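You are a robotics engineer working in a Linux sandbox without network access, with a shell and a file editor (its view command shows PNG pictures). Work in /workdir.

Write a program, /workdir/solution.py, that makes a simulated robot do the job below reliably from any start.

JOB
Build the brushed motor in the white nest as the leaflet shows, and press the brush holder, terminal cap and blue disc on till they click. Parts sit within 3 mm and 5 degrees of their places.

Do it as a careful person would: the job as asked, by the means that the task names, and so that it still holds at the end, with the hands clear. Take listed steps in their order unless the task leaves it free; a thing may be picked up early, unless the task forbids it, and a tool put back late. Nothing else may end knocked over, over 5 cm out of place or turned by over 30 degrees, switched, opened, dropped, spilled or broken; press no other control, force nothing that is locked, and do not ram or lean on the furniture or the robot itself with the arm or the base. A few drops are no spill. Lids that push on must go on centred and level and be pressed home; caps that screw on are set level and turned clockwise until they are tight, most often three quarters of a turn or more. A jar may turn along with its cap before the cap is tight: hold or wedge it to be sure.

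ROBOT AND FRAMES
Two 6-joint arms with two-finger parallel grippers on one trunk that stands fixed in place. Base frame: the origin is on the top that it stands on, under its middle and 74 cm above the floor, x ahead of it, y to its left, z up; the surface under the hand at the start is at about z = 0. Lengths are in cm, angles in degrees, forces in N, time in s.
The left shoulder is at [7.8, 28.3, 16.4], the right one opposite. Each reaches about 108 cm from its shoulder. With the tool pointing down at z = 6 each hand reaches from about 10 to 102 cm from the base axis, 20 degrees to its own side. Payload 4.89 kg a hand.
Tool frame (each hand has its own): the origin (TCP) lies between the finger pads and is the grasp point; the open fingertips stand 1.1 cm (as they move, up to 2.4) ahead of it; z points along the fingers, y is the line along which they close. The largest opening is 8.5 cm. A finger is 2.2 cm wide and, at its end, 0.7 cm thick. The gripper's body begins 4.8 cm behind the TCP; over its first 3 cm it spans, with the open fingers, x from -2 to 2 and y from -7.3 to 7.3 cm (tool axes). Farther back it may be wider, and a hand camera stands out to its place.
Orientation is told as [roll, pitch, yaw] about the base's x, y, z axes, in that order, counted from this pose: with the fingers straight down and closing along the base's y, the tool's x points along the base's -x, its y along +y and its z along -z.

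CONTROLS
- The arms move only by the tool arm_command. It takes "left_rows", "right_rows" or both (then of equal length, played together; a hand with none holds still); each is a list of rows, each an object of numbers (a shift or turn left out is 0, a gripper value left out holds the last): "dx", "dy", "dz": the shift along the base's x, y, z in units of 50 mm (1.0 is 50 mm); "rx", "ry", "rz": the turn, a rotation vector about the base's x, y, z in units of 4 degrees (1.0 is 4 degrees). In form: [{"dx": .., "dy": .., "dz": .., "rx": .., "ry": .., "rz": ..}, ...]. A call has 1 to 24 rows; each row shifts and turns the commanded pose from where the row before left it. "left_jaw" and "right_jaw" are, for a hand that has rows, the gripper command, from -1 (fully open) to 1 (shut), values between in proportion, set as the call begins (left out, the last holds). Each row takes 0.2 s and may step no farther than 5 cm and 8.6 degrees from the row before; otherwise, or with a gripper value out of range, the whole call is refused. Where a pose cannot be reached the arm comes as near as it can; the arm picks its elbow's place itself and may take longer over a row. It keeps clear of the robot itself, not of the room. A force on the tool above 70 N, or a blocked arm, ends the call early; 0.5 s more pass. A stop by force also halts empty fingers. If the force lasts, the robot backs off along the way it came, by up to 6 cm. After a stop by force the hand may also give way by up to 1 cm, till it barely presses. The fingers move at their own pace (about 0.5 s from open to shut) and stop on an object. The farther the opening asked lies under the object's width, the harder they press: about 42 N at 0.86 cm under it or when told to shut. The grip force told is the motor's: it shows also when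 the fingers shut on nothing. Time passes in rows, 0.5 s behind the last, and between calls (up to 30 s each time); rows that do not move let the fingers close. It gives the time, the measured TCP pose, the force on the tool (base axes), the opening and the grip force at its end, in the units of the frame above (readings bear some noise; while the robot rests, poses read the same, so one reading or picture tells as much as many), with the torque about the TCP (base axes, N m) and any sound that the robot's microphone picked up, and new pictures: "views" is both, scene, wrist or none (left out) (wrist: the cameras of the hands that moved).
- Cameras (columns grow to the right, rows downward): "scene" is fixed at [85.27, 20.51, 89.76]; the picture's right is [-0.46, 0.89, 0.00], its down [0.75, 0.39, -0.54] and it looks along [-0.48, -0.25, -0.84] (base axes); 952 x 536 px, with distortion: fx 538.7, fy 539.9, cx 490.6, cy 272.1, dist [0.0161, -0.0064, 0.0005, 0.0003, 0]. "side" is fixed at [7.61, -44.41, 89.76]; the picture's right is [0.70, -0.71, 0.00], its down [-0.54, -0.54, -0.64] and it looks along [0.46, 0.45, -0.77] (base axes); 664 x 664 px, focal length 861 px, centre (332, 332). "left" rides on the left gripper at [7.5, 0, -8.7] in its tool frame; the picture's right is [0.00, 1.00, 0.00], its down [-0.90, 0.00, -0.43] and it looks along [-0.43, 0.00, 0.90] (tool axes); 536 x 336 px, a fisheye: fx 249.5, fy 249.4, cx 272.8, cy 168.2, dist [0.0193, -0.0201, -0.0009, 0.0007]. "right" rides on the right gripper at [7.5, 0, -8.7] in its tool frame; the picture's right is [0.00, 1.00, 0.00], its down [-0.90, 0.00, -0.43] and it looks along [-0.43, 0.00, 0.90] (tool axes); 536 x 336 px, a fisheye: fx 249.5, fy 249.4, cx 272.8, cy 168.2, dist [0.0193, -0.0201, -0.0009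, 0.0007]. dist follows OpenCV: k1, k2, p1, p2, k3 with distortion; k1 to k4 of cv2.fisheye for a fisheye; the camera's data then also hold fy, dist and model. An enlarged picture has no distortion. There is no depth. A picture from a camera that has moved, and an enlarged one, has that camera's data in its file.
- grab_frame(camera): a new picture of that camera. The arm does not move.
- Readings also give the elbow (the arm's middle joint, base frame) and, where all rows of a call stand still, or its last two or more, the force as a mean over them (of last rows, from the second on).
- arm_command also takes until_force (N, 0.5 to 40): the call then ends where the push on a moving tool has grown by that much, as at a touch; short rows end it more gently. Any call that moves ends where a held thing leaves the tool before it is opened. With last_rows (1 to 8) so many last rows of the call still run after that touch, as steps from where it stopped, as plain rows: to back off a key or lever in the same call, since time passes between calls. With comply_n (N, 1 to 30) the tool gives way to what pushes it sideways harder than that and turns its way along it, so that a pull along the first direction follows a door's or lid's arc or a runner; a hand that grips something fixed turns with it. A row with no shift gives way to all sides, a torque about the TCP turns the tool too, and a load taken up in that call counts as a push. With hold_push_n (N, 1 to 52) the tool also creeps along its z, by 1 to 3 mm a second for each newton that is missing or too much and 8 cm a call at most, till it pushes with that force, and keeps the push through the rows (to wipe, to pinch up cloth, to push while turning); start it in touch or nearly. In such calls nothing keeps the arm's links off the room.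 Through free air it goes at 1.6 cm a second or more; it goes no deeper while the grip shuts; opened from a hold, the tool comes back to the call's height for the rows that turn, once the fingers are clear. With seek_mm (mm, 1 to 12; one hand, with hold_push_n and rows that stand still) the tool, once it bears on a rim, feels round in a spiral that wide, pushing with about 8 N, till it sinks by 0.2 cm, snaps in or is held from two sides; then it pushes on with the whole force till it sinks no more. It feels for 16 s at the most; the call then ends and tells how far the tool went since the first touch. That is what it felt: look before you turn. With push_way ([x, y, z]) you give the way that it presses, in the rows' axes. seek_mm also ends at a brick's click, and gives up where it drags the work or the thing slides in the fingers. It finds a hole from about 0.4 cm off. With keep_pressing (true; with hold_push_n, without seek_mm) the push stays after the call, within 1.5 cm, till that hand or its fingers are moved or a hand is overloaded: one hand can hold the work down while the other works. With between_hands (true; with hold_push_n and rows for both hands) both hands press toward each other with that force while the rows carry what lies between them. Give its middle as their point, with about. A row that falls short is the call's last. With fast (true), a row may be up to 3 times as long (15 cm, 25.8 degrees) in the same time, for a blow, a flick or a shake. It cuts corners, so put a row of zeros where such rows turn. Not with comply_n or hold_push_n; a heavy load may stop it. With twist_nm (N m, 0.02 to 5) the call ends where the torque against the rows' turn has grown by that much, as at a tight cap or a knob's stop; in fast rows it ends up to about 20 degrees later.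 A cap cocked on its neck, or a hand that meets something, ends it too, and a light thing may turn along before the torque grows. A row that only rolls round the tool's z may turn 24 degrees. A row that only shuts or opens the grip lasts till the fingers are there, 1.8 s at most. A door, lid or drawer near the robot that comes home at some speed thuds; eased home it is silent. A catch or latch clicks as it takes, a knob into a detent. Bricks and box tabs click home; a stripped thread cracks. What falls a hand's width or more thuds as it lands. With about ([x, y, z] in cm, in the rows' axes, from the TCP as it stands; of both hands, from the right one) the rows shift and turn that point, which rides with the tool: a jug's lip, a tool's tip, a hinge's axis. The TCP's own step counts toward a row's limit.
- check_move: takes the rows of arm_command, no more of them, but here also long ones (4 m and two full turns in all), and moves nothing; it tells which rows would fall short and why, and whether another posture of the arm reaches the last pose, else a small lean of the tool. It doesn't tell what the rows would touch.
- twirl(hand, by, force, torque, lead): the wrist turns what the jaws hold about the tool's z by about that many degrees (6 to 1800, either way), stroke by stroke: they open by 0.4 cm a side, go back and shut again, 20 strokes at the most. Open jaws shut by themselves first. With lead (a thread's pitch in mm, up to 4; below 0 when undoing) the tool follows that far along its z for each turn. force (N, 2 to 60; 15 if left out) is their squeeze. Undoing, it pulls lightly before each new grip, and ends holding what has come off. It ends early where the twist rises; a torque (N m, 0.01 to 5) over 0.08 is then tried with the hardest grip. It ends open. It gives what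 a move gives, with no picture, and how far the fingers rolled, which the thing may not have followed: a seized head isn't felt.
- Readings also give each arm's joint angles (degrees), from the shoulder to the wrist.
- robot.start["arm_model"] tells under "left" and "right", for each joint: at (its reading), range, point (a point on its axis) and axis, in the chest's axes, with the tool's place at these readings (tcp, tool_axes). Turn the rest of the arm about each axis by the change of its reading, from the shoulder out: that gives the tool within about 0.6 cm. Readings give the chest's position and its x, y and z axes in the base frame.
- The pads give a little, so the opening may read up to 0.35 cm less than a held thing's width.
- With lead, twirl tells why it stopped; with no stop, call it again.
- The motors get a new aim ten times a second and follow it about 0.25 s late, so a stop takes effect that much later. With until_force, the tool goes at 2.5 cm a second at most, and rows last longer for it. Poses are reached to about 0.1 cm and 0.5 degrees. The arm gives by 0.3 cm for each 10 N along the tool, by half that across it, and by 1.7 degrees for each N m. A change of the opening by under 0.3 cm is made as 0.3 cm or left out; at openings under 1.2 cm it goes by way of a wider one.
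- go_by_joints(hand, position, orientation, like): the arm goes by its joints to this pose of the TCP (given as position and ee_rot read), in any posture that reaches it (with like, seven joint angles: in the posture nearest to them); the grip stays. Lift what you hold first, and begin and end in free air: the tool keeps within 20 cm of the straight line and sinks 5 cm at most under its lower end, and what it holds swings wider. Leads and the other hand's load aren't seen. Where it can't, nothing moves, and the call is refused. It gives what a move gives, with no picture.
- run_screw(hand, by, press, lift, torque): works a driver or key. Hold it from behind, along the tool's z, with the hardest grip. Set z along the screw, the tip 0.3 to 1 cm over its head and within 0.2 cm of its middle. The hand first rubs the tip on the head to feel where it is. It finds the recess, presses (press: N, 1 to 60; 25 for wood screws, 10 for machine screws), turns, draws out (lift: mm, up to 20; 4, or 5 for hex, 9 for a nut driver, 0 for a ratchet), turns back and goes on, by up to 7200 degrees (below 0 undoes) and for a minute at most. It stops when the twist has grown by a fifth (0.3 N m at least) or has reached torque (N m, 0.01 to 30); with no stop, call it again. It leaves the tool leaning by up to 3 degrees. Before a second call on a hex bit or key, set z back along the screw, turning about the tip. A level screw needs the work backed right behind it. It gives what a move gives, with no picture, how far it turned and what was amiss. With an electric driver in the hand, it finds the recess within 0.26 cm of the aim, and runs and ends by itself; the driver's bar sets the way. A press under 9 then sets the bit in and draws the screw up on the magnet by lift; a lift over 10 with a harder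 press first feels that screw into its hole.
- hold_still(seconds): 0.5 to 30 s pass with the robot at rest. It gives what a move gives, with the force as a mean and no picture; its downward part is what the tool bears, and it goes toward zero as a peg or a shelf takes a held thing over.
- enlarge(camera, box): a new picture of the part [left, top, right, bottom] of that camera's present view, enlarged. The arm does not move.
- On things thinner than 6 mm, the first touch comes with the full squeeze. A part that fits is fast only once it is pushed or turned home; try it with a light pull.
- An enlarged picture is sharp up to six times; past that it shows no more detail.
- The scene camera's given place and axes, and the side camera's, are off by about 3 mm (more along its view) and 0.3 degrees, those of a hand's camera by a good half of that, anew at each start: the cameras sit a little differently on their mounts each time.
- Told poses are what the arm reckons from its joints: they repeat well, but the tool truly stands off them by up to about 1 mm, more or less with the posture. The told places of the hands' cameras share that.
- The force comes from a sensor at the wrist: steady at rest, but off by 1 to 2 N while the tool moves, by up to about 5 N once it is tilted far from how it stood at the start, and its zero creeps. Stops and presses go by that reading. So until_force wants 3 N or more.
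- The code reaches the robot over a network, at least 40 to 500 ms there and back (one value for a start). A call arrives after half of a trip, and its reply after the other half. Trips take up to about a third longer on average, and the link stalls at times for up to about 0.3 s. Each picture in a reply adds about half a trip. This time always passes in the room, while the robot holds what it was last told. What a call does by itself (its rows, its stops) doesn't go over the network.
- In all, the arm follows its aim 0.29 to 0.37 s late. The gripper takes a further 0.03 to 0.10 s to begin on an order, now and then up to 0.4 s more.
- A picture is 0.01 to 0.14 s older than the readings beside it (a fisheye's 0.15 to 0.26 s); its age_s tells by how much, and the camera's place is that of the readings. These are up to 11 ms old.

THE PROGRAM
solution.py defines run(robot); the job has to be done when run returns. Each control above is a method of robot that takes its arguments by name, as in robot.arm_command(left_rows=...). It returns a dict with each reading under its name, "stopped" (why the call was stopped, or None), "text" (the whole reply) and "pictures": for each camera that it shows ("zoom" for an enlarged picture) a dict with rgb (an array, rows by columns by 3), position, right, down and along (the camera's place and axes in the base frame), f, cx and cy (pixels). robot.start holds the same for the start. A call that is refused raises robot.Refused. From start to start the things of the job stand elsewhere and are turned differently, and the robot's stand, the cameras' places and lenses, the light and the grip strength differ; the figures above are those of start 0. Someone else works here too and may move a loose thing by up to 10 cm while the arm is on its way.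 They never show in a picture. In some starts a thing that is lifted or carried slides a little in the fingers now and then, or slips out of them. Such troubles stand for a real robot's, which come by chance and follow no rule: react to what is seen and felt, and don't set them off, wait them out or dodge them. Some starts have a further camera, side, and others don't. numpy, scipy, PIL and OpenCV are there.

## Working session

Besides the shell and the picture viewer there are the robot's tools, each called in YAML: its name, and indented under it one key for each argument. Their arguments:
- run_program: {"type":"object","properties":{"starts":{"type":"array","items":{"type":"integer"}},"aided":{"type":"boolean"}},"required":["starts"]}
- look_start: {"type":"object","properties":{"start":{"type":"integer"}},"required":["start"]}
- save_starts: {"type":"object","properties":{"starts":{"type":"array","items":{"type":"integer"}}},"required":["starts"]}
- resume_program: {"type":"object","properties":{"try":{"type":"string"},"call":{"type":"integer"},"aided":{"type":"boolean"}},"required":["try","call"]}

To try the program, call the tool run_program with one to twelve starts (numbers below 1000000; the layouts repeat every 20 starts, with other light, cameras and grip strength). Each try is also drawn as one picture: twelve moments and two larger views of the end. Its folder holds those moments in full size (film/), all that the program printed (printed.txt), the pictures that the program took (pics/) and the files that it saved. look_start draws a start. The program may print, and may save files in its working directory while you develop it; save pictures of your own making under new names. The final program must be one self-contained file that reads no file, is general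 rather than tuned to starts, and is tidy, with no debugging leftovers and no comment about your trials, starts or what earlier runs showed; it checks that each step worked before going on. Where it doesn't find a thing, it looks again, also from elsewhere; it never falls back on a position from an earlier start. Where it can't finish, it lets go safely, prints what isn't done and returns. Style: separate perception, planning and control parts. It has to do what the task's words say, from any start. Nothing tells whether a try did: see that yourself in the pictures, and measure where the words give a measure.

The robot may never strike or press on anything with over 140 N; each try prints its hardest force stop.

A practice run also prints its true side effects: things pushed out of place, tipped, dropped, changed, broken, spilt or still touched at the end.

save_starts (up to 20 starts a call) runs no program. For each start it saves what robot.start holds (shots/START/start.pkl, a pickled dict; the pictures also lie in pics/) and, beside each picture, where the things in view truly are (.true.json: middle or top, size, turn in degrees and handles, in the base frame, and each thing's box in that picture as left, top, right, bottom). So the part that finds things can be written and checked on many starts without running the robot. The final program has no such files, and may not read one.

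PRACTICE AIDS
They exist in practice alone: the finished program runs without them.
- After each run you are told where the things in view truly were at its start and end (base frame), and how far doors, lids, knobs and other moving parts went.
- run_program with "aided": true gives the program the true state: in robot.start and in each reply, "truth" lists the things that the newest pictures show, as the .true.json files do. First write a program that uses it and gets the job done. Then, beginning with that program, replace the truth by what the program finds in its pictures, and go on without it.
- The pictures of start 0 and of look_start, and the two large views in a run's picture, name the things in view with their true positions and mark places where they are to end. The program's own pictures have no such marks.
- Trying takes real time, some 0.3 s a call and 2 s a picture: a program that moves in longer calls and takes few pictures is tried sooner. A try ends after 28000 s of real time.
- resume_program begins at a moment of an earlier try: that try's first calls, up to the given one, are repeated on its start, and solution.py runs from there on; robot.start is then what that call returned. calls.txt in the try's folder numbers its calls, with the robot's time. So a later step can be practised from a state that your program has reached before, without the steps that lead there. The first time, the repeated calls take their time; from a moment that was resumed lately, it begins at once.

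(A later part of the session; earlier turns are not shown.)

```bash
cd /workdir && cat src/p2_perception.py
```

```text
# ======================================================================================
# Perception: colours find the parts, their round edges measure them
# ======================================================================================

CELL = 0.15  # the grid on which parts are searched for


def camera_pose(shot):
    u, _, vt = np.linalg.svd(np.array([shot["right"], shot["down"], shot["along"]], float).T)
    return Pose(shot["position"], u @ vt)


def lens_pixels(lens, tangents):
    """Where directions fall in a hand camera's plain picture."""
    radius = np.linalg.norm(tangents, axis=-1, keepdims=True) + 1e-9
    if lens.get("model") == "fisheye":
        angle = np.arctan(radius)
        bent = angle * (1 + sum(k * angle ** (2 * i + 2) for i, k in enumerate(lens["dist"])))
        tangents = tangents * bent / radius
    return np.array([lens["cx"], lens["cy"]]) + lens["f"] * tangents


def sample(image, pixels):
    """The image's values at the pixels, and zero outside it."""
    grid = pixels.astype(np.float32).reshape(-1, pixels.shape[-2], 2)
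    values = cv2.remap(image, grid[..., 0], grid[..., 1], cv2.INTER_LINEAR)
    return values.reshape(pixels.shape[:-1] + image.shape[2:])


def ramp(value, zero, one):
    return np.clip((value - zero) / (one - zero), 0, 1)


def colour_maps(rgb):
    """How much each pixel has of each named colour; brightness counts from the bench's."""
    logs = np.log(cv2.GaussianBlur(rgb.astype(np.float32), (0, 0), 0.7) + 4)
    red, blue = logs[..., 0] - logs[..., 1], logs[..., 2] - logs[..., 1]
    green = ramp(red, -0.2, -0.35) * ramp(blue, 0.05, -0.1)
    bench = logs[..., 1][green > 0.9]
    light = logs[..., 1] - np.median(bench if bench.size > 2000 else logs[..., 1])
    grey = ramp(abs(red), 0.35, 0.2) * ramp(abs(blue + 0.05), 0.45, 0.3)
    return {"green": green * ramp(light, -1.4, -1.0), "grey": grey,
            "metal": ramp(red, -0.25, -0.1) * ramp(blue, 0.3, 0.15),
            "white": grey * ramp(light, -0.1, 0.15), "black": grey * ramp(light, 0.2, -0.1),
            "dark": ramp(light, -0.2, -0.6), "blue": ramp(blue, 0.15, 0.4),
            "yellow": ramp(blue, -0.3, -0.5) * ramp(red, -0.3, -0.1) * ramp(red, 0.6, 0.45),
            "copper": ramp(blue, -0.2, -0.4) * ramp(red, 0.2, 0.4)}


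class View:
    """An enlarged picture from a hand camera, with the hand as it stood."""

    def __init__(self, shot, mount_error, hand, opening):
        self.rgb, self.focus = shot["rgb"], shot["f"]
        self.centre = np.array([shot["cx"], shot["cy"]])
        self.told_camera = camera_pose(shot)
        self.camera = self.told_camera @ mount_error
        self.hand, self.opening = hand, opening

    @cached_property
    def colours(self):
        return colour_maps(self.rgb)

    @cached_property
    def gradients(self):
        """The products of the colour gradients: xx, xy and yy."""
        image = cv2.GaussianBlur(np.sqrt(self.rgb.astype(np.float32) / 255 + 0.01), (0, 0), 1.2)
        dy, dx = np.gradient(image, axis=(0, 1))
        return np.dstack([(a * b).sum(axis=2) for a, b in ((dx, dx), (dx, dy), (dy, dy))])

    def project(self, points):
        """The pixels of points in the camera's frame."""
        return self.centre + self.focus * points[..., :2] / np.maximum(points[..., 2:], 0.1)

    def pixels(self, points):
        return self.project(self.camera.to_inner(points))

    def contrast(self, pixels, normals):
        """How much faster the colour changes across a line than along it."""
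        xx, xy, yy = np.moveaxis(sample(self.gradients, pixels), -1, 0)
        across = normals[..., 0] ** 2 * xx + 2 * normals.prod(axis=-1) * xy + normals[..., 1] ** 2 * yy
        return np.maximum(np.sqrt(abs(across)) - np.sqrt(abs(xx + yy - across)), 0)

    def sees(self, points, bodies):
        """Which points lie in the picture, hidden neither by the fingers nor by the bodies."""
        pixels = self.pixels(points)
        seen = np.all((pixels > 3) & (pixels < np.array(self.rgb.shape[1::-1]) - 4), axis=-1)
        rays = unit(self.camera.p - points)
        for part, pose in bodies:
            spots = points[:, None] + np.arange(0.15, 13, 0.15)[:, None] * rays[:, None]
            seen &= ~part.contains(pose.to_inner(spots)).any(axis=1)
        start, way = self.hand.to_inner(points), rays @ self.hand.R + 1e-9
        for corners in finger_boxes(self.opening) + [[-0.1], [0.1]]:
            crossings = (corners[:, None] - start) / way
            enters, leaves = crossings.min(axis=0).max(axis=1), crossings.max(axis=0).min(axis=1)
            seen &= leaves < np.maximum(enters, 0)
        return seen


class Outline:
    """The edges of a part that one view shows, to be laid onto the picture."""

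    def __init__(self, view, part, pose, others=()):
        points, directions = part.edges
        seen = view.sees(pose.to_outer(points), [(part, pose), *others])
        self.view, self.points, self.directions = view, points[seen], directions[seen]
        self.found = np.zeros(len(self.points), bool)

    def lay(self, pose, shifts=np.zeros(3)):
        """The edges' pixels and normals, for a pose and shifts in the camera's frame."""
        points = pose.to_outer(self.points)
        along = (self.view.project(points + 0.01 * self.directions @ pose.R.T)
                 - self.view.project(points))
        normals = along[:, ::-1] * [1, -1] / (np.linalg.norm(along, axis=1, keepdims=True) + 1e-9)
        return self.view.project(points + shifts[..., None, :]), normals

    def best_of(self, poses, shifts):
        """Of all poses with all shifts, the one that lies best on the picture's edges."""
        camera, scores = self.view.camera, []
        for pose in poses:
            contrast = self.view.contrast(*self.lay(camera.inverse() @ pose, shifts @ camera.R))
            scores.append((contrast / (contrast + 0.01)).mean(axis=1))
        i, j = np.unravel_index(np.argmax(scores), (len(poses), len(shifts)))
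        return poses[i].shifted(shifts[j])

    def snap(self, pose, reach):
        """Pairs each edge point with a strong and near edge within reach pixels."""
        pixels, self.normals = self.lay(pose)
        steps = np.arange(-reach, reach + 0.1, 0.25)
        normals = self.normals[:, None]
        contrast = self.view.contrast(pixels[:, None] + steps[:, None] * normals, normals)
        contrast = ndimage.gaussian_filter1d(contrast, 2, axis=1, mode="nearest")
        middle, steps = contrast[:, 1:-1], steps[1:-1]
        peaks = (middle >= contrast[:, :-2]) & (middle > contrast[:, 2:]) & (middle > 0.004)
        weights = peaks * np.sqrt(middle) * np.exp(-(steps / reach) ** 2)
        self.found = peaks.any(axis=1)
        self.targets = pixels + steps[weights.argmax(axis=1), None] * self.normals

    def misses(self, pose):
        gaps = self.view.project(pose.to_outer(self.points)) - self.targets
        return (gaps * self.normals).sum(axis=1)[self.found]

    def support(self, pose):
        """The share of the edge points that have an edge of the picture at their place."""
        near = max(1.0, 0.02 * self.view.focus / pose.p[2])
        return np.sum(abs(self.misses(pose)) < near) / len(self.points)


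def fit_outlines(outlines, poses_of, spread, reaches=(4, 3, 2.5), blur=3.0):
    """Finds the values, about spread in size, for which poses_of lays the outlines best.

    Neighbouring edge points err together, so each counts as being off by blur pixels.
    Before each round the edges are paired anew within its reach, unless that is zero.
    """
    def misses(values, tolerance):
        gaps = np.concatenate([o.misses(pose) for o, pose in zip(outlines, poses_of(values))])
        softened = np.sign(gaps) * tolerance * np.sqrt(np.log1p((gaps / tolerance) ** 2))
        return np.concatenate([softened / blur, values / spread])

    values = np.zeros(len(spread))
    for reach in reaches:
        if reach:
            for outline, pose in zip(outlines, poses_of(values)):
                outline.snap(pose, reach)
        values = least_squares(misses, values, x_scale=spread, args=(reach / 3 or 20,)).x
    return values, np.mean([o.support(pose) for o, pose in zip(outlines, poses_of(values))])


def grid(reach, step, *directions):
    """Shifts that cover a line or a square."""
    steps = np.arange(-math.ceil(reach / step), math.ceil(reach / step) + 1) * step
    return np.stack(np.meshgrid(*[steps] * len(directions)), -1).reshape(
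        -1, len(directions)) @ np.array(directions, float)


def measure_standing(view, part, guess, reach, others=()):
    """The pose of an upright part within reach of the guess, and its edges' support."""
    outline = Outline(view, part, guess, others)
    if len(outline.points) < 20:
        return guess, 0.0
    step = max(2.5 * np.linalg.norm(guess.p - view.camera.p) / view.focus, reach / 30)
    start = outline.best_of([guess], grid(reach, min(step, 0.1), heading(0), heading(90)))
    if part.plate:
        start = outline.best_of([start.turned(yaw * UP) for yaw in np.arange(-90, 90, 0.6)],
                                np.zeros((1, 3)))
    outline = Outline(view, part, start, others)
    if len(outline.points) < 20:
        return guess, 0.0

    def pose_of(values):
        return start.shifted([values[0], values[1], 0]).turned(values[2] * UP)

    values, support = fit_outlines([outline], lambda v: [view.camera.inverse() @ pose_of(v)],
                                   np.array([1.0, 1.0, 5.0 if part.plate else 1e-3]))
    return pose_of(values), support


def measure_held(view, part, held, others=()):
    """The pose of a part in the tool's frame, from near held, and its edges' support."""
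    pivot = view.hand @ held @ Pose(part.rings[0][1] * UP)
    closing, ray = view.hand.R[:, 1], unit(pivot.p - view.camera.p)
    foot = Pose(-part.rings[0][1] * UP)
    outline = Outline(view, part, pivot @ foot, others)
    shifts = grid(1.2, 0.03, unit(np.cross(ray, closing)))[:, None] + grid(1.2, 0.2, ray)
    start = outline.best_of([pivot.turned(pitch * closing) @ foot for pitch in range(-20, 21, 2)],
                            shifts.reshape(-1, 3))
    outline, pivot = Outline(view, part, start, others), start @ foot.inverse()
    if len(outline.points) < 20:
        return held, 0.0

    def pose_of(values):
        return pivot.shifted(view.hand.R @ values[:3]).turned(view.hand.R @ values[3:]) @ foot

    values, support = fit_outlines([outline], lambda v: [view.camera.inverse() @ pose_of(v)],
                                   np.array([0.5, 0.2, 0.5, 0.05, 3.0, 1e-3]))
    return view.hand.inverse() @ pose_of(values), support


def measure_on_motor(view, part, seat, others, heights):
    """The pose of a part on the motor's axis at one of the heights, and its edges' support."""
    fits = []
    for height in heights:
        start = seat.shifted(height * UP)
        outline = Outline(view, part, start, others)
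        if len(outline.points) < 20:
            continue
        start = outline.best_of([start], grid(0.25, 0.04, UP))
        values, support = fit_outlines(
            [outline], lambda v: [view.camera.inverse() @ start.shifted(v)], np.array([0.03, 0.03, 0.5]))
        fits.append((start.shifted(values), support))
    return max(fits, key=lambda fit: fit[1], default=(seat, 0.0))


def measure_turn(view, part, pose):
    """The pose with its x axis turned onto one of the part's marks."""
    colour, inner, outer, height, number = part.marks
    angles = np.arange(0, 360, 0.5)
    points = np.linspace(inner, outer, 12)[:, None, None] * np.array([*map(heading, angles)])
    amount = sample(view.colours[colour], view.pixels(pose.to_outer(points + height * UP))).mean(0)
    period = 360 / number
    rough = np.angle(amount @ np.exp(2j * np.pi * angles / period), deg=True) / number
    # Each mark counts the same, so that the sides that the camera sees of them cancel.
    offsets = wrap(angles - rough, period)
    marks = np.round((angles - rough) / period).astype(int) % number
    amount = amount * (abs(offsets) < 30)
    weights, moments = np.bincount(marks, amount), np.bincount(marks, amount * offsets)
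    seen = weights > 0.1 * weights.max()
    if seen.sum() < 2:
        return None
    return pose @ Pose([0, 0, 0], turn((rough + np.mean(moments[seen] / weights[seen])) * UP))


def calibrate(views, nest, built):
    """How a camera sits on its mount and where the nest stands, from views all round it."""
    outlines = []
    for view in views:
        pose, support = measure_standing(view, NEST, nest, 1.0, motor_bodies(nest, built))
        if support > 0.2:
            outlines.append(Outline(view, NEST, pose, motor_bodies(pose, built)))
            outlines[-1].snap(view.camera.inverse() @ pose, 4)
    if len(outlines) < 3:
        return None

    def unknowns(values):
        return (Pose(values[:3], turn(values[3:6])),
                nest.shifted([values[6], values[7], 0]).turned(values[8:]))

    def poses_of(values):
        error, pose = unknowns(values)
        return [(outline.view.told_camera @ error).inverse() @ pose for outline in outlines]

    spread = np.array([0.2, 0.2, 0.25, 0.2, 0.2, 0.2, 1.0, 1.0, 0.1, 0.1, 5.0])
    values, support = fit_outlines(outlines, poses_of, spread, reaches=(0, 4, 3), blur=5.0)
    return unknowns(values) if support > 0.5 else None


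def motor_bodies(nest, built):
    return [(part, nest @ Pose(part.seat * UP)) for part in built]


def ring_kernel(inner, outer):
    """A mean over a ring, on the search grid."""
    cells = math.ceil(outer / CELL) + 1
    radius = CELL * np.hypot(*np.mgrid[-cells:cells + 1, -cells:cells + 1])
    kernel = ramp(radius, outer + CELL / 2, outer - CELL / 2)
    if inner:
        kernel *= ramp(radius, inner - CELL / 2, inner + CELL / 2)
    return (kernel / kernel.sum()).astype(np.float32)


def likeness(view, part, middle, reach):
    """Places on a grid around the middle, and how well the colours there match the part's."""
    rim = math.ceil(max(colour[2] for colour in part.colours) / CELL) + 1
    steps = CELL * np.arange(-round(reach / CELL) - rim, round(reach / CELL) + rim + 1)
    places = np.stack(np.meshgrid(middle[0] + steps, middle[1] + steps, [middle[2]]), -1)[:, :, 0]
    match, shares = 1.0, 0.0
    for colour, inner, outer, height, least in part.colours:
        plane = sample(view.colours[colour], view.pixels(places + height * UP))
        share = cv2.filter2D(plane, -1, ring_kernel(inner, outer))
        match, shares = match * np.clip(share / least, 0, 1), shares + share / len(part.colours)
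    return places[rim:-rim, rim:-rim], (match * (0.9 + 0.1 * shares))[rim:-rim, rim:-rim]


@dataclass
class Sighting:
    part: Part
    pose: Pose
    score: float
    camera: np.ndarray

    def falls_on(self, part, pose):
        """Whether what was seen may just as well be a piece of the other part."""
        top = self.pose.p + self.part.colours[0][3] * UP
        ray = unit(self.camera - top)
        spots = top + np.arange(-top[2] / ray[2], 12, 0.3)[:, None] * ray
        return part.distance(pose.to_inner(spots)).min() < 0


def search(view, part):
    """The places in a wide view that look like the upright part."""
    places, match = likeness(view, part, view.camera.at_height(part.rest).p, 0.75 * view.camera.p[2])
    peaks = np.argwhere((match == ndimage.maximum_filter(match, 21)) & (match > 0.3))
    sightings = []
    for i, j in sorted(peaks, key=lambda peak: -match[tuple(peak)])[:8]:
        guess = Pose(places[i, j], turn([0, 0, 90]))
        if view.sees(guess.to_outer(part.edges[0]), ()).mean() > 0.9:
            pose, support = measure_standing(view, part, guess, 0.6)
            sightings.append(Sighting(part, pose, match[i, j] * support, view.camera.p))
    return sightings


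class Scene:
    """What the pictures so far tell of the bench."""
    SEARCH_ORDER = (NEST, DISC, ROTOR, CAP, BRUSH_HOLDER, SLEEVE, MAGNET, CAN)  # plainest first
    CORNER, SIZE = np.array([-30.0, -80.0]), (140, 160)  # of the bench's map, in cells of 1 cm

    def __init__(self):
        self.sightings, self.fixtures, self.built = [], {}, []
        self.bare = np.zeros(self.SIZE, bool)

    def take_in(self, view):
        cells = np.dstack([*(np.indices(self.SIZE) + self.CORNER[:, None, None]), np.zeros(self.SIZE)])
        self.bare |= sample(view.colours["green"], view.pixels(cells)) > 0.7
        for part in self.SEARCH_ORDER:
            if part in self.built or part in self.fixtures:
                continue
            fresh = search(view, part)
            for old in self.sightings:
                if (old.part is part and all(apart(old.pose, new.pose) > 1.5 for new in fresh)
                        and view.sees(old.pose.to_outer(1.5 * part.edges[0]), ()).all()):
                    old.score *= 0.3
            self.sightings += fresh

    def doubt(self, part, pose):
        """Notes that the part is not at that place."""
        for old in self.sightings:
            if old.part is part and apart(old.pose, pose) < 1.5:
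                old.score *= 0.05

    def confirm(self, part, pose):
        """Notes a place that a close view has shown."""
        self.sightings = [old for old in self.sightings if old.part is not part]
        self.sightings.append(Sighting(part, pose, 0.8, pose.p + 30 * UP))

    def places(self, least_score=0.15):
        """The likeliest pose of each thing; no two are given the same spot of a picture."""
        places = dict(self.fixtures)
        if NEST in places:
            places.update(motor_bodies(places[NEST], self.built))
        for part in self.SEARCH_ORDER:
            free = [seen for seen in self.sightings
                    if seen.part is part and part not in places and seen.score > least_score
                    and not any(seen.falls_on(*other) for other in places.items())]
            if free:
                places[part] = max(free, key=lambda seen: seen.score).pose
            if part is ROTOR and free:
                places.setdefault(STAND, places[ROTOR].at_height(0))
        return places
```

```bash
cd /workdir && cat src/p3_planning.py src/p4_control.py
```

```text
# ======================================================================================
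# Planning: how to hold the hand and which way to go, clear of everything on the bench
# ======================================================================================

HOVER = 18.0  # a height of the TCP at which the fingertips clear the whole motor
HIGH = 38.0  # a height of the TCP at which the hand clears the leaflet
WRIST_RANGE = 165.0


def hand_points(opening):
    """Points spread through the gripper and its camera, in the tool's frame."""
    points = []
    for low, high in [*finger_boxes(opening), *PALM_BOXES]:
        pitch = 0.8 if low[2] > -7 else 1.6
        lines = [np.linspace(a, b, math.ceil((b - a) / pitch) + 1) for a, b in zip(low, high)]
        points.append(np.stack(np.meshgrid(*lines), -1).reshape(-1, 3))
    return np.concatenate(points)


def part_points(part):
    """Points on the rims of a part's solid, in its own frame."""
    return np.array([outer * heading(angle) + height * UP for _, outer, bottom, top in part.tubes
                     for height in (bottom, top) for angle in range(0, 360, 30)])


class Obstacles:
    """The known things as solids, and whatever else covers the bench as steep hills."""

    def __init__(self, scene, leave_out=()):
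        places = scene.places(least_score=0.02)
        self.bodies = [(part, pose) for part, pose in places.items() if part not in leave_out]
        self.corner = scene.CORNER
        cells = np.dstack([*(np.indices(scene.SIZE) + self.corner[:, None, None]),
                           np.zeros(scene.SIZE)])
        covered = ~scene.bare
        for part, pose in places.items():
            covered &= part.distance(pose.at_height(0).to_inner(cells)) > 1.5
        patches, count = ndimage.label(ndimage.binary_opening(covered, np.ones((3, 3))))
        covered = (patches > 0) & (np.bincount(patches.ravel())[patches] > 60)
        depth = ndimage.distance_transform_edt(covered) - ndimage.distance_transform_edt(~covered)
        self.hills = np.minimum(np.where(depth > 0, 5 + 1.4 * depth, 5 + 3 * depth), 28)

    def gap(self, points):
        """About how near the points come to any obstacle other than the bench."""
        hills = ndimage.map_coordinates(self.hills, (points[:, :2] - self.corner).T, order=1,
                                        mode="nearest")
        low = points[points[:, 2] < points[:, 2].min() + 18]
        return min([(points[:, 2] - hills).min() / 2]
                   + [part.distance(pose.to_inner(low)).min() for part, pose in self.bodies])


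def arm_polar(arm, point):
    """The arm's swing about its base, and its stretch, with the tool over the point."""
    offset = (np.asarray(point) - arm.base)[:2]
    distance = max(np.linalg.norm(offset), WRIST_OFFSET)
    swing = bearing(offset) + SIDES[arm.side] * math.degrees(math.asin(WRIST_OFFSET / distance))
    return swing, math.sqrt(distance ** 2 - WRIST_OFFSET ** 2)


def wrist_turn(arm, pose):
    return wrap(pose.yaw - arm_polar(arm, pose.p)[0])


def arc_path(arm, swing, stretch):
    """Poses that take the hand straight up, then round the arm's base."""
    swing0, stretch0 = arm_polar(arm, arm.aim.p)
    twist0 = wrist_turn(arm, arm.aim)
    path = [arm.aim.at_height(HIGH)]
    count = math.ceil(max(abs(swing - swing0) / 4, abs(stretch - stretch0) / 2.5,
                          abs(swing - swing0 - twist0) / 7.5, 1))
    for share in np.linspace(0, 1, count + 1)[1:]:
        angle = swing0 + share * (swing - swing0)
        place = (arm.base + (stretch0 + share * (stretch - stretch0)) * heading(angle)
                 + WRIST_OFFSET * heading(angle - 90 * SIDES[arm.side]) + HIGH * UP)
        path.append(Pose(place, tool_axes(angle + (1 - share) * twist0)))
    return path


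def glide(arm, start, goal):
    """Poses on the line to the goal, turning the way that keeps the wrist within its range."""
    first, last = (arm_polar(arm, pose.p)[0] + wrist_turn(arm, pose) for pose in (start, goal))
    unturned = start.turned(-first * UP), goal.turned(-last * UP)
    shares = np.linspace(0, 1, int(abs(last - first) / 100) + 2)[1:]
    return [unturned[0].toward(unturned[1], s).turned((first + s * (last - first)) * UP)
            for s in shares]


def routes(arm, obstacles, start, goal, points):
    """Ways up, across and down to the goal that keep the points clear; the lowest come first."""
    middle = start.toward(goal, 0.5)
    detour = Pose([max(middle.p[0] + 8, 24), 0.5 * middle.p[1], 0], middle.R)
    lowest = max(start.p[2], goal.p[2])
    for stops in ([goal], [detour, goal]):
        for height in [*np.arange(lowest, HIGH, 3.0), max(HIGH, lowest)]:
            path = [start.at_height(height)]
            for stop in stops:
                path += glide(arm, path[-1], stop.at_height(height))
            if all(obstacles.gap(a.toward(b, share).to_outer(points)) > 0.6
                   for a, b in zip(path, path[1:]) for share in np.linspace(0, 1, 13)):
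                yield path + [goal]
                break


def best_first(arm, obstacles, choices, points):
    """Of (tool pose, cost) choices, the poses with room round them: roomy and cheap first."""
    ranked = []
    for pose, cost in choices:
        gap, wrist = obstacles.gap(pose.to_outer(points)), wrist_turn(arm, pose)
        if gap > 0.1 and abs(wrist) < WRIST_RANGE:
            effort = abs(wrist - wrist_turn(arm, arm.aim)) / 400 + abs(wrist) / 400
            ranked.append((cost + effort - 2 * min(gap, 1.5), pose))
    return [pose for _, pose in sorted(ranked, key=lambda entry: entry[0])]


def approach_opening(part):
    return part.grip_width + 1.5


def grasps(arm, scene, part, pose, turn_known):
    """Tool poses for taking the standing part, the best first."""
    place = pose.p + (part.grip_height + tip_reach(part.grip_width)) * UP
    # With two marks lined up toward the camera, their turn is read best.
    lined_up = turn_known and part.marks and part.marks[-1] == 2
    first = pose.yaw if lined_up else 0
    choices = [(Pose(place, tool_axes(first + yaw)), abs(wrap(yaw, 180)) / 60 if lined_up else 0)
               for yaw in range(0, 360, 15)]
    obstacles = Obstacles(scene, leave_out=(part, STAND) if part is ROTOR else (part,))
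    return best_first(arm, obstacles, choices, hand_points(approach_opening(part)))


def seats(arm, scene, part, held):
    """The part's poses in the finished motor that suit the hand, the best first."""
    number = part.marks[-1] if part.marks else 24
    poses = [arm.nest @ Pose(part.seat * UP, turn(360 / number * i * UP)) for i in range(number)]
    obstacles = Obstacles(scene, leave_out=(part, NEST, *scene.built))
    tools = best_first(arm, obstacles, [(pose @ held.inverse(), 0) for pose in poses],
                       hand_points(approach_opening(part)))
    return [tool @ held for tool in tools]


def lookouts(arm):
    """Tool poses from which the camera overlooks the bench; the first four cover its middle."""
    places = ((42, 18, 0), (42, -18, 0), (22, -20, 0), (24, 14, 0), (32, 0, 90), (40, 36, 0),
              (36, -36, 0), (58, 20, 0), (58, -20, 0))
    return [Pose([x, SIDES[arm.side] * y, 34], tool_axes(yaw)) for x, y, yaw in places]


def calibration_poses(arm, scene, nest):
    """Tool poses from which the camera sees the nest from different sides and heights."""
    obstacles, points = Obstacles(scene), hand_points(arm.opening)
    swing, poses = arm_polar(arm, nest.p)[0], []
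    for yaw, offset in ((-150, (7, 0, 16)), (-90, (0, 0, 8)), (-45, (0, 6, 24)), (0, (0, 0, 8)),
                        (90, (0, 0, 8)), (135, (0, 6, 24))):
        pose = Pose(nest.p + turn((swing + yaw) * UP) @ offset, tool_axes(swing + yaw))
        while obstacles.gap(pose.to_outer(points)) < 1.5 and pose.p[2] < HIGH:
            pose = pose.shifted(UP)
        poses.append(pose)
    return poses
# ======================================================================================
# Control: moving, gripping and taking pictures
# ======================================================================================

ROW_SHIFT, ROW_TURN, MOST_ROWS = 5.0, 4.0, 24  # the rows' units, and rows in a call
GIVE = 0.033  # how far the arm yields along the tool, for each newton


def row(shift=(0, 0, 0), rotation=(0, 0, 0)):
    values = [*np.divide(shift, ROW_SHIFT), *np.divide(rotation, ROW_TURN)]
    return dict(zip(("dx", "dy", "dz", "rx", "ry", "rz"), map(float, values)))


def rows_between(start, end, step, turn_step):
    shift, rotation = end.p - start.p, turn_between(start.R, end.R)
    count = math.ceil(max(np.linalg.norm(shift) / step, np.linalg.norm(rotation) / turn_step, 1))
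    return [row(shift / count, rotation / count)] * count


class Arm:
    """One arm with its gripper and its camera."""

    def __init__(self, robot, side):
        self.robot, self.side = robot, side
        self.base = np.array([*robot.start["arm_model"][side]["point"][0][:2], 0.0])
        self.reading = robot.start
        self.aim = self.pose
        self.lens = robot.start["pictures"][side]
        self.camera_on_tool = self.pose.inverse() @ camera_pose(self.lens)
        self.mount_error = Pose([0, 0, 0])
        self.nest = None  # where this arm's own readings put the nest
        self.clicks = 0

    @property
    def pose(self):
        angles = self.reading[f"{self.side}_ee_rot"]
        axes = Rotation.from_euler("xyz", angles, degrees=True).as_matrix() @ FINGERS_DOWN
        return Pose(self.reading[f"{self.side}_position"], axes)

    @property
    def opening(self):
        return self.reading[f"{self.side}_opening"]

    @property
    def force(self):
        return np.array(self.reading[f"{self.side}_contact_force"])

    def command(self, rows, opening=None, **options):
        """Sends one call and keeps track of the commanded pose; returns why it stopped."""
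        if opening is not None:
            options[f"{self.side}_jaw"] = float(np.clip(1 - 2 * opening / FULL_OPENING, -1, 1))
        self.reading = self.robot.arm_command(**{f"{self.side}_rows": rows}, **options)
        self.clicks += any("heard" in line and ("snap" in line or "click" in line)
                           for line in self.reading["text"].splitlines())
        for r in rows:
            self.aim = Pose(self.aim.p + ROW_SHIFT * np.array([r["dx"], r["dy"], r["dz"]]),
                            turn(ROW_TURN * np.array([r["rx"], r["ry"], r["rz"]])) @ self.aim.R)
        # The joints land a little beside their aim, so small differences are averaged.
        measured = self.pose
        gap = measured.p - self.aim.p
        twist = np.linalg.norm(turn_between(self.aim.R, measured.R))
        self.aim = Pose(self.aim.p + gap * np.where(abs(gap) < 0.15, 0.3, 1.0),
                        self.aim.toward(measured, 0.3 if twist < 1 else 1.0).R)
        return self.reading["stopped"]

    def follow(self, path, step=4.0, opening=None, rest_between=True):
        """Goes through the poses in free air and comes to rest; returns whether it arrived."""
        rows, here = [], self.aim
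        for pose in path:
            if np.linalg.norm(pose.p - here.p) + np.linalg.norm(turn_between(here.R, pose.R)) > 0.01:
                rows += rows_between(here, pose, step, 8.0) + [row()] * rest_between
                here = pose
        rows.append(row())
        for first in range(0, len(rows), MOST_ROWS):
            if self.command(rows[first:first + MOST_ROWS], opening):
                return False
        if 0.3 < np.linalg.norm(self.pose.p - here.p) < 3:
            self.command(rows_between(self.aim, here, step, 8.0) + [row()])
        return np.linalg.norm(self.pose.p - here.p) < 0.5

    def can_follow(self, path):
        """Whether the arm reaches all of the path without meeting the robot itself."""
        rows, here = [], self.aim
        for pose in path:
            rows += rows_between(here, pose, 200.0, 180.0)
            here = pose
        try:
            reply = self.robot.check_move(**{f"{self.side}_rows": rows})
        except self.robot.Refused:
            return False
        return "fall short" not in reply["text"]

    def feel_to(self, pose, force):
        """Goes straight to the pose until something pushes back; returns whether it did."""
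        length = np.linalg.norm(pose.p - self.aim.p)
        rows = rows_between(self.aim, pose, max(0.25, length / (MOST_ROWS - 1)), 2.0)
        return bool(self.command(rows, until_force=force))

    def settle(self, pose):
        """Sinks onto the pose in short steps, each taking out what the last has missed."""
        for steps_left in (3, 2, 1):
            goal = pose.at_height(pose.p[2] + (self.pose.p[2] - pose.p[2]) * (1 - 1 / steps_left))
            self.command(rows_between(self.pose, goal, 1.0, 3.0))

    def push(self, force, **options):
        """Presses straight down with a steady force, giving way to what pushes sideways."""
        aside = np.clip(0.012 * self.force * [1, 1, 0], -0.1, 0.1) * (self.force[2] > 10)
        self.command([row(aside)] + [row()] * 5, hold_push_n=force, push_way=[0, 0, -1], **options)

    def ease_off(self):
        """Takes back a push, which outlasts the call that made it."""
        for _ in range(5):
            if self.force[2] < 3.5:
                break
            self.command([row(GIVE * self.force[2] * UP), row()])

    def set_opening(self, opening):
        self.command([row()], opening)

    def picture(self, u, v, half):
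        """An enlarged view; u, v and half are tangents of angles from the camera's axis."""
        height, width = self.lens["rgb"].shape[:2]
        ends = lens_pixels(self.lens, np.array([[u - half, v], [u + half, v]]))
        left = float(np.clip(ends[0, 0], 0, width - 20))
        right = float(np.clip(ends[1, 0], left + 16, width))
        middle = float(np.clip(ends[:, 1].mean(), 6, height - 6))
        reply = self.robot.enlarge(camera=self.side, box=[left, middle - 6, right, middle + 6])
        shot = reply["pictures"]["zoom"]
        hand = camera_pose(shot) @ self.camera_on_tool.inverse()
        return View(shot, self.mount_error, hand, self.opening)

    def look_at(self, point, radius):
        """An enlarged view of a ball around the point."""
        x, y, z = (self.pose @ self.camera_on_tool).to_inner(point)
        return self.picture(x / z, y / z, radius * math.hypot(x, y, z) / z ** 2)

    def look_around(self):
        """A wide view of the bench under and around the hand."""
        return self.picture(0.0, -0.55, 0.72)
```

```bash
cd /workdir && cat src/p5_job.py dev_log.py dv.py show.py
```

```text
# ======================================================================================
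# The job: one part after the other, each step checked
# ======================================================================================


class Trouble(Exception):
    """A step did not work."""


class Assembly:
    """Builds the motor with one arm at a time, while the other waits out of the way."""

    def __init__(self, robot):
        self.arm, self.idle = Arm(robot, "right"), Arm(robot, "left")
        self.scene = Scene()
        self.load = None  # the part in the hand and its pose in the tool's frame

    # ---- getting about

    def park(self, arm):
        if not arm.follow(arc_path(arm, 140 * SIDES[arm.side], 52), 4.8, rest_between=False):
            raise Trouble(f"the {arm.side} arm could not move aside")

    def change_arms(self):
        self.park(self.arm)
        self.arm, self.idle = self.idle, self.arm
        if not self.arm.follow(arc_path(self.arm, *arm_polar(self.arm, [32, 0, 0])), 4.8,
                               rest_between=False):
            raise Trouble(f"the {self.arm.side} arm could not come in")
        if self.arm.nest is None and NEST in self.scene.fixtures:
            self.calibrate(self.scene.fixtures[NEST])

    def route(self, goal, then=()):
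        """A clear way to the goal from which the arm also reaches the poses after it."""
        points, leave_out = hand_points(self.arm.opening), ()
        if self.load:
            part, held = self.load
            points, leave_out = np.vstack([points, held.to_outer(part_points(part))]), (part,)
        for path in routes(self.arm, Obstacles(self.scene, leave_out), self.arm.aim, goal, points):
            if self.arm.can_follow([*path, *then]):
                return path
        return None

    def go(self, path, **options):
        if not self.arm.follow(path, **options):
            raise Trouble(f"the {self.arm.side} arm was stopped on its way")

    def rise(self):
        if self.arm.aim.p[2] < HOVER:
            self.go([self.arm.aim.at_height(HOVER)], step=3.0)

    # ---- looking

    def survey(self, wanted, least_views=1):
        """Looks over the bench from one place after another until the things are found."""
        for count, goal in enumerate(lookouts(self.arm), 1):
            path = [self.arm.aim.at_height(max(goal.p[2], self.arm.aim.p[2]))]
            path += glide(self.arm, path[0], goal)
            if self.arm.can_follow(path):
                self.go(path)
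                self.scene.take_in(self.arm.look_around())
            if count >= least_views and set(wanted) <= set(self.scene.places(least_score=0.28)):
                return

    def calibrate(self, nest):
        """Measures the nest and the camera's mount; returns whether the nest was there."""
        views = []
        for goal in calibration_poses(self.arm, self.scene, nest):
            path = self.route(goal)
            if path:
                self.go(path)
                views.append(self.arm.look_at(nest.p + 2 * UP, 6.5))
        result = calibrate(views, nest, self.scene.built)
        if result:
            self.arm.mount_error, self.arm.nest = result
        return bool(result)

    def find_nest(self):
        self.survey((NEST, *LEAFLET_ORDER), least_views=4)
        for _ in range(3):
            nest = self.scene.places().get(NEST)
            if nest and self.calibrate(nest):
                self.scene.fixtures[NEST] = self.arm.nest
                return
            if nest:
                self.scene.doubt(NEST, nest)
            self.survey([NEST])
        raise Trouble("the nest was not found")

    def examine(self, part, guess, reach, gripped=False):
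        """A close view of a standing part and its pose, which is None if it is not there."""
        view = self.arm.look_at(guess.p + 0.65 * part.height * UP,
                                part.radius + 0.22 * part.height + reach)
        pose, support = measure_standing(view, part, guess, reach)
        if support < 0.35 or (not gripped and likeness(view, part, pose.p, CELL)[1].max() < 0.4):
            return view, None
        return view, measure_turn(view, part, pose) if part.marks else pose

    def inspect(self, part):
        """How high the part stands over its seat, or None if it is not on the motor."""
        seat = self.arm.nest @ Pose(part.seat * UP)
        view = self.arm.look_at(seat.p + part.height * UP, 4.0)
        others = motor_bodies(self.arm.nest, self.scene.built)
        for heights, least in (([0], 0.45), (np.arange(0.4, part.entry - part.seat, 0.4), 0.55)):
            pose, support = measure_on_motor(view, part, seat, others, heights)
            if support > least:
                return pose.p[2] - seat.p[2]
        return None

    # ---- taking a part

    def hover_over(self, part, pose, turn_known):
        """Brings a hand that can take the part over it; returns the tool's pose for the grasp."""
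        for tries_left in (1, 0):
            for grasp in grasps(self.arm, self.scene, part, pose, turn_known):
                path = self.route(grasp.at_height(HOVER), then=[grasp])
                if path:
                    self.go(path, opening=approach_opening(part))
                    return grasp
            if tries_left:
                self.change_arms()
        self.scene.doubt(part, pose)
        raise Trouble("no hand can get at it")

    def approach(self, part):
        """Finds the part, wherever it has got to; returns its pose and the grasp."""
        for _ in range(5):
            if part not in self.scene.places():
                self.survey([part])
            guess = self.scene.places().get(part)
            if guess is None:
                break
            self.hover_over(part, guess, turn_known=False)
            pose = self.examine(part, guess, 1.0)[1]
            if pose:
                self.scene.confirm(part, pose)
                return pose, self.hover_over(part, pose, turn_known=True)
            self.scene.doubt(part, guess)
            self.scene.take_in(self.arm.look_around())
        raise Trouble("it was not found")

    def pick(self, part):
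        pose, grasp = self.approach(part)
        arm = self.arm
        if part is ROTOR:
            self.scene.fixtures.setdefault(STAND, pose.at_height(0))
        self.go([grasp.at_height(pose.p[2] + part.height + 3.5)], step=3.0)
        seen = self.examine(part, pose, 0.5)[1]
        if seen is None:
            raise Trouble("it was no longer where it had been")
        grasp = grasp.shifted(seen.p - pose.p)
        arm.settle(grasp.at_height(arm.pose.p[2] - 0.6))
        if arm.feel_to(arm.aim.at_height(grasp.p[2]), 5):
            raise Trouble("the fingers met something on their way down")
        arm.set_opening(0)
        view, pose = self.examine(part, seen, 0.5, gripped=True)
        if pose is None or not -0.4 < arm.opening - part.grip_width < 0.2:
            raise Trouble("the fingers did not get it")
        self.load = part, view.hand.inverse() @ pose
        self.scene.sightings = [seen for seen in self.scene.sightings if seen.part is not part]

    # ---- fitting a part

    def check_load(self):
        """Measures how the part now sits in the fingers."""
        part, held = self.load
        if self.arm.opening < part.grip_width - 0.4:
            raise Trouble("it slipped out of the fingers")
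        view = self.arm.look_at((self.arm.pose @ held).to_outer(0.65 * part.height * UP),
                                part.radius + 0.22 * part.height + 1.0)
        held, support = measure_held(view, part, held)
        if support < 0.2:
            raise Trouble("it could not be made out in the fingers")
        self.load = part, held
        return held

    def carry(self):
        """Brings the part over the motor; returns its pose there when it is seated."""
        part, held = self.load
        for seat in seats(self.arm, self.scene, part, held):
            above = seat @ Pose((part.entry + 1.0 - part.seat) * UP)
            path = self.route(above @ held.inverse(), then=[seat @ held.inverse()])
            if path:
                self.go(path, step=3.0)
                return seat
        raise Trouble("there was no way to the nest")

    def lower(self, seat):
        """Lines the part up and lets it down until it bears; returns its height over the seat."""
        part, held = self.load[0], self.check_load()
        above = seat @ Pose((part.entry + 0.3 - part.seat) * UP) @ held.inverse()
        self.go([above.shifted(0.7 * UP)], step=1.0)
        self.arm.settle(above)
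        print("   off", np.round(self.arm.pose.p - above.p, 2), np.round(turn_between(self.arm.pose.R, above.R), 1))
        drop = (seat @ held.inverse()).p - above.p - 0.5 * UP
        self.arm.feel_to(self.arm.aim.shifted(drop), 8)
        return (self.arm.pose @ held).p[2] - seat.p[2]

    def press(self, forces):
        """Presses harder and harder until it clicks."""
        clicks = self.arm.clicks
        for force in forces:
            self.arm.push(force)
            if self.arm.clicks > clicks:
                return

    def let_go(self, part):
        self.arm.ease_off()
        self.arm.set_opening(approach_opening(part))
        self.load = None
        self.rise()

    def fit(self, part):
        self.pick(part)
        seat = self.carry()
        clicks = self.arm.clicks
        height = self.lower(seat)
        print(part.name, "lowered", round(height, 2))
        if part.clicks and self.arm.clicks == clicks:
            self.press((15, 25, 35, 45))
        self.let_go(part)
        print(part.name, "inspect", round(self.inspect(part) or 99, 2), "clicks", self.arm.clicks - clicks)
        self.scene.built.append(part)

    def build(self):
        self.park(self.idle)
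        self.find_nest()
        for part in LEAFLET_ORDER:
            for tries_left in range(2, -1, -1):
                try:
                    self.fit(part)
                    break
                except Trouble as trouble:
                    print(f"{part.name}: {trouble}")
                    self.let_go(part)
                    if not tries_left:
                        raise


def run(robot):
    assembly = Assembly(robot)
    try:
        assembly.build()
    except Trouble as trouble:
        print("Stopped:", trouble)
import pickle as _pk, time as _tm
_LOG=[]; _OUT=[]
def _say(*a): _OUT.append(' '.join(str(x) for x in a))
def _f(v,n=2): return '['+' '.join(f'{x:.{n}f}' for x in v)+']'
def _vd(v): return dict(rgb=cv2.imencode('.png',v.rgb)[1],f=v.focus,c=v.centre,told=(v.told_camera.p,v.told_camera.R),cam=(v.camera.p,v.camera.R),hand=(v.hand.p,v.hand.R),opening=v.opening)
def _wrapm(name):
    fn=globals()[name]
    def w(view,part,guess,*a):
        r=fn(view,part,guess,*a)
        if view.focus>420 and part is not NEST:
            p,s=r; d=p.p-guess.p
            _say(f'#{len(_LOG)}',name[8:],part.name,_f(p.p),'d',_f(d),'rot',_f(turn_between(guess.R,p.R),1),f'sup {s:.2f}',f'like {likeness(view,part,p.p,CELL)[1].max():.2f}' if name=='measure_standing' else '')
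            _LOG.append(dict(kind=name,part=part.name,view=_vd(view),guess=(guess.p,guess.R),pose=(p.p,p.R),support=s))
        return r
    globals()[name]=w
for _n in ('measure_standing','measure_held','measure_on_motor'): _wrapm(_n)
_mt=measure_turn
def measure_turn(view,part,pose):
    r=_mt(view,part,pose); _say('   turn',None if r is None else round(r.yaw,1)); return r
_cal=calibrate
def calibrate(views,nest,built):
    r=_cal(views,nest,built)
    _LOG.append(dict(kind='cal',views=[_vd(v) for v in views],nest=(nest.p,nest.R),built=[p.name for p in built]))
    _say(f'#{len(_LOG)-1} cal',len(views),r and (_f(r[0].p),_f(turn_between(np.eye(3),r[0].R)),_f(r[1].p),round(r[1].yaw,2),round(r[1].tilt,2))); return r
_ti=Scene.take_in
def _take(self,view):
    _ti(self,view); _LOG.append(dict(kind='wide',view=_vd(view))); _say(f'#{len(_LOG)-1} wide',_f(view.hand.p,0))
Scene.take_in=_take
_cmd=Arm.command
def _command(self,rows,opening=None,**o):
    r=_cmd(self,rows,opening,**o); t=self.reading['text']; h=[l for l in t.splitlines() if 'heard' in l]
    if r or o or h or opening==0: _say(f"   t{self.reading['time']:.0f}",self.side[0],_f(self.pose.p),f'yaw {self.pose.yaw:.0f} o {self.opening}','F',_f(self.force,1),{k:v for k,v in o.items() if k!='push_way'} or '',(r or '')[:90],*h)
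    return r
Arm.command=_command
_print=print
def print(*a): _say('>>',*a)
_run=run
def run(robot):
    t0=_tm.time()
    try: _run(robot)
    finally:
        _print(' | '.join(l[3:] for l in _OUT if l.startswith('>>') and ':' in l)[:400]); _say('real',round(_tm.time()-t0)); open('log.txt','w').write('\n'.join(_OUT)+'\n'); _pk.dump(_LOG,open('log.pkl','wb'))
"""dev helpers"""
import glob,pickle,json,numpy as np,cv2
exec('\n'.join(open(f).read() for f in sorted(glob.glob('/workdir/src/p[123]*.py'))),globals())
np.set_printoptions(precision=3,suppress=True,linewidth=200)
KEY={'can':'motor can','flux sleeve':'sleeve','magnet ring':'magnet','rotor':'rotor','brush holder':'brush','terminal cap':'terminal','blue disc':'disc'}
def true_xy(T,part):
    if part is NEST: return true_xy(T,ROTOR)+[-5,14]
    return np.array([t for m,t in T.items() if KEY[part.name] in m][0]['centre'][:2])
def draw(view,part,pose,img=None,others=(),col=(255,0,0),k=1):
    img=cv2.resize(view.rgb,None,fx=k,fy=k) if img is None else img
    o=Outline(view,part,pose,others)
    for u in view.pixels(pose.to_outer(o.points)): cv2.circle(img,tuple(np.round((u*k+(k-1)/2)*8).astype(int)),6,col,-1,cv2.LINE_AA,3)
    return img
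def sheet(imgs,cols,w,name='pics/m.png'):
    imgs=[cv2.resize(i,(w,w),interpolation=cv2.INTER_AREA) for i in imgs]
    while len(imgs)%cols: imgs.append(imgs[0]*0)
    cv2.imwrite(name,np.vstack([np.hstack(imgs[i:i+cols]) for i in range(0,len(imgs),cols)])[...,::-1])
def label(img,t): cv2.putText(img,t,(4,22),0,.7,(255,255,0),2); return img
PARTS={p.name:p for p in (NEST,*LEAFLET_ORDER)}
def mkview(d):
    rgb=cv2.imdecode(d['rgb'],1); R=d['told'][1]
    v=View(dict(rgb=rgb,f=d['f'],cx=d['c'][0],cy=d['c'][1],position=d['told'][0],right=R[:,0],down=R[:,1],along=R[:,2]),Pose([0,0,0]),Pose(*d['hand']),d['opening'])
    v.camera=Pose(*d['cam']); return v
def load(run): return pickle.load(open(glob.glob(f'/workdir/runs/{run}*/log.pkl')[0],'rb'))
def shown(e):
    v=mkview(e['view'])
    if 'pose' not in e: return v.rgb
    pose=Pose(*e['pose'])
    if e['kind']=='measure_held': pose=v.hand@pose
    return draw(v,PARTS[e['part']],pose)
def unwrap_ring(v,pose,r,z,w=.3,n=360):
    a=np.radians(np.arange(0,360,360/n)); rr=np.linspace(r+w,r-w,121)
    P=np.stack([rr[:,None]*np.cos(a),rr[:,None]*np.sin(a),z+0*rr[:,None]*a],-1)
    P=Pose(pose.p,pose.R@turn([0,0,bearing(pose.to_inner(v.camera.p))])).to_outer(P)
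    im=sample(v.rgb,v.pixels(P)).copy(); im[60,::6]=(255,0,0); im[40,::30]=(0,255,255); im[80,::30]=(0,255,255); return im
def votes(pairs,rmax,z0,z1,res=.01,half=None):
    r=np.arange(.1,rmax,res); z=np.arange(z0,z1,res); acc=0
    for v,pose in pairs:
        pose=Pose(pose.p,pose.R@turn([0,0,bearing(pose.to_inner(v.camera.p))]))
        for a in (range(0,360,12) if half is None else range(-half,half+1,6)):
            o=heading(a); P=pose.to_outer(r[None,:,None]*o+z[:,None,None]*UP); uv=v.pixels(P); t=unit(v.pixels(P+.01*(pose.R@np.cross(UP,o)))-uv)
            c=v.contrast(uv,t[...,::-1]*[1,-1]); acc=acc+c/(c+.01)
    acc/=len(pairs)*(30 if half is None else len(range(-half,half+1,6))); pk=np.argwhere(acc==ndimage.maximum_filter(acc,7))
    return [(round(float(r[j]),2),round(float(z[i]),2),round(float(acc[i,j]),2)) for i,j in sorted(pk,key=lambda p:-acc[tuple(p)])[:8]],acc
from dv import *
import sys
L=load(sys.argv[1]); ids=[int(a) for a in sys.argv[2:]] or [i for i,e in enumerate(L) if 'pose' in e]
ims=[label(shown(L[i]),f"{i} {L[i].get('support',0):.2f}") for i in ids]
n=len(ims); cols=3 if n<=6 else 4 if n<=12 else 7
sheet(ims,min(cols,n),536 if n<=6 else 450 if n<=12 else 280)
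```

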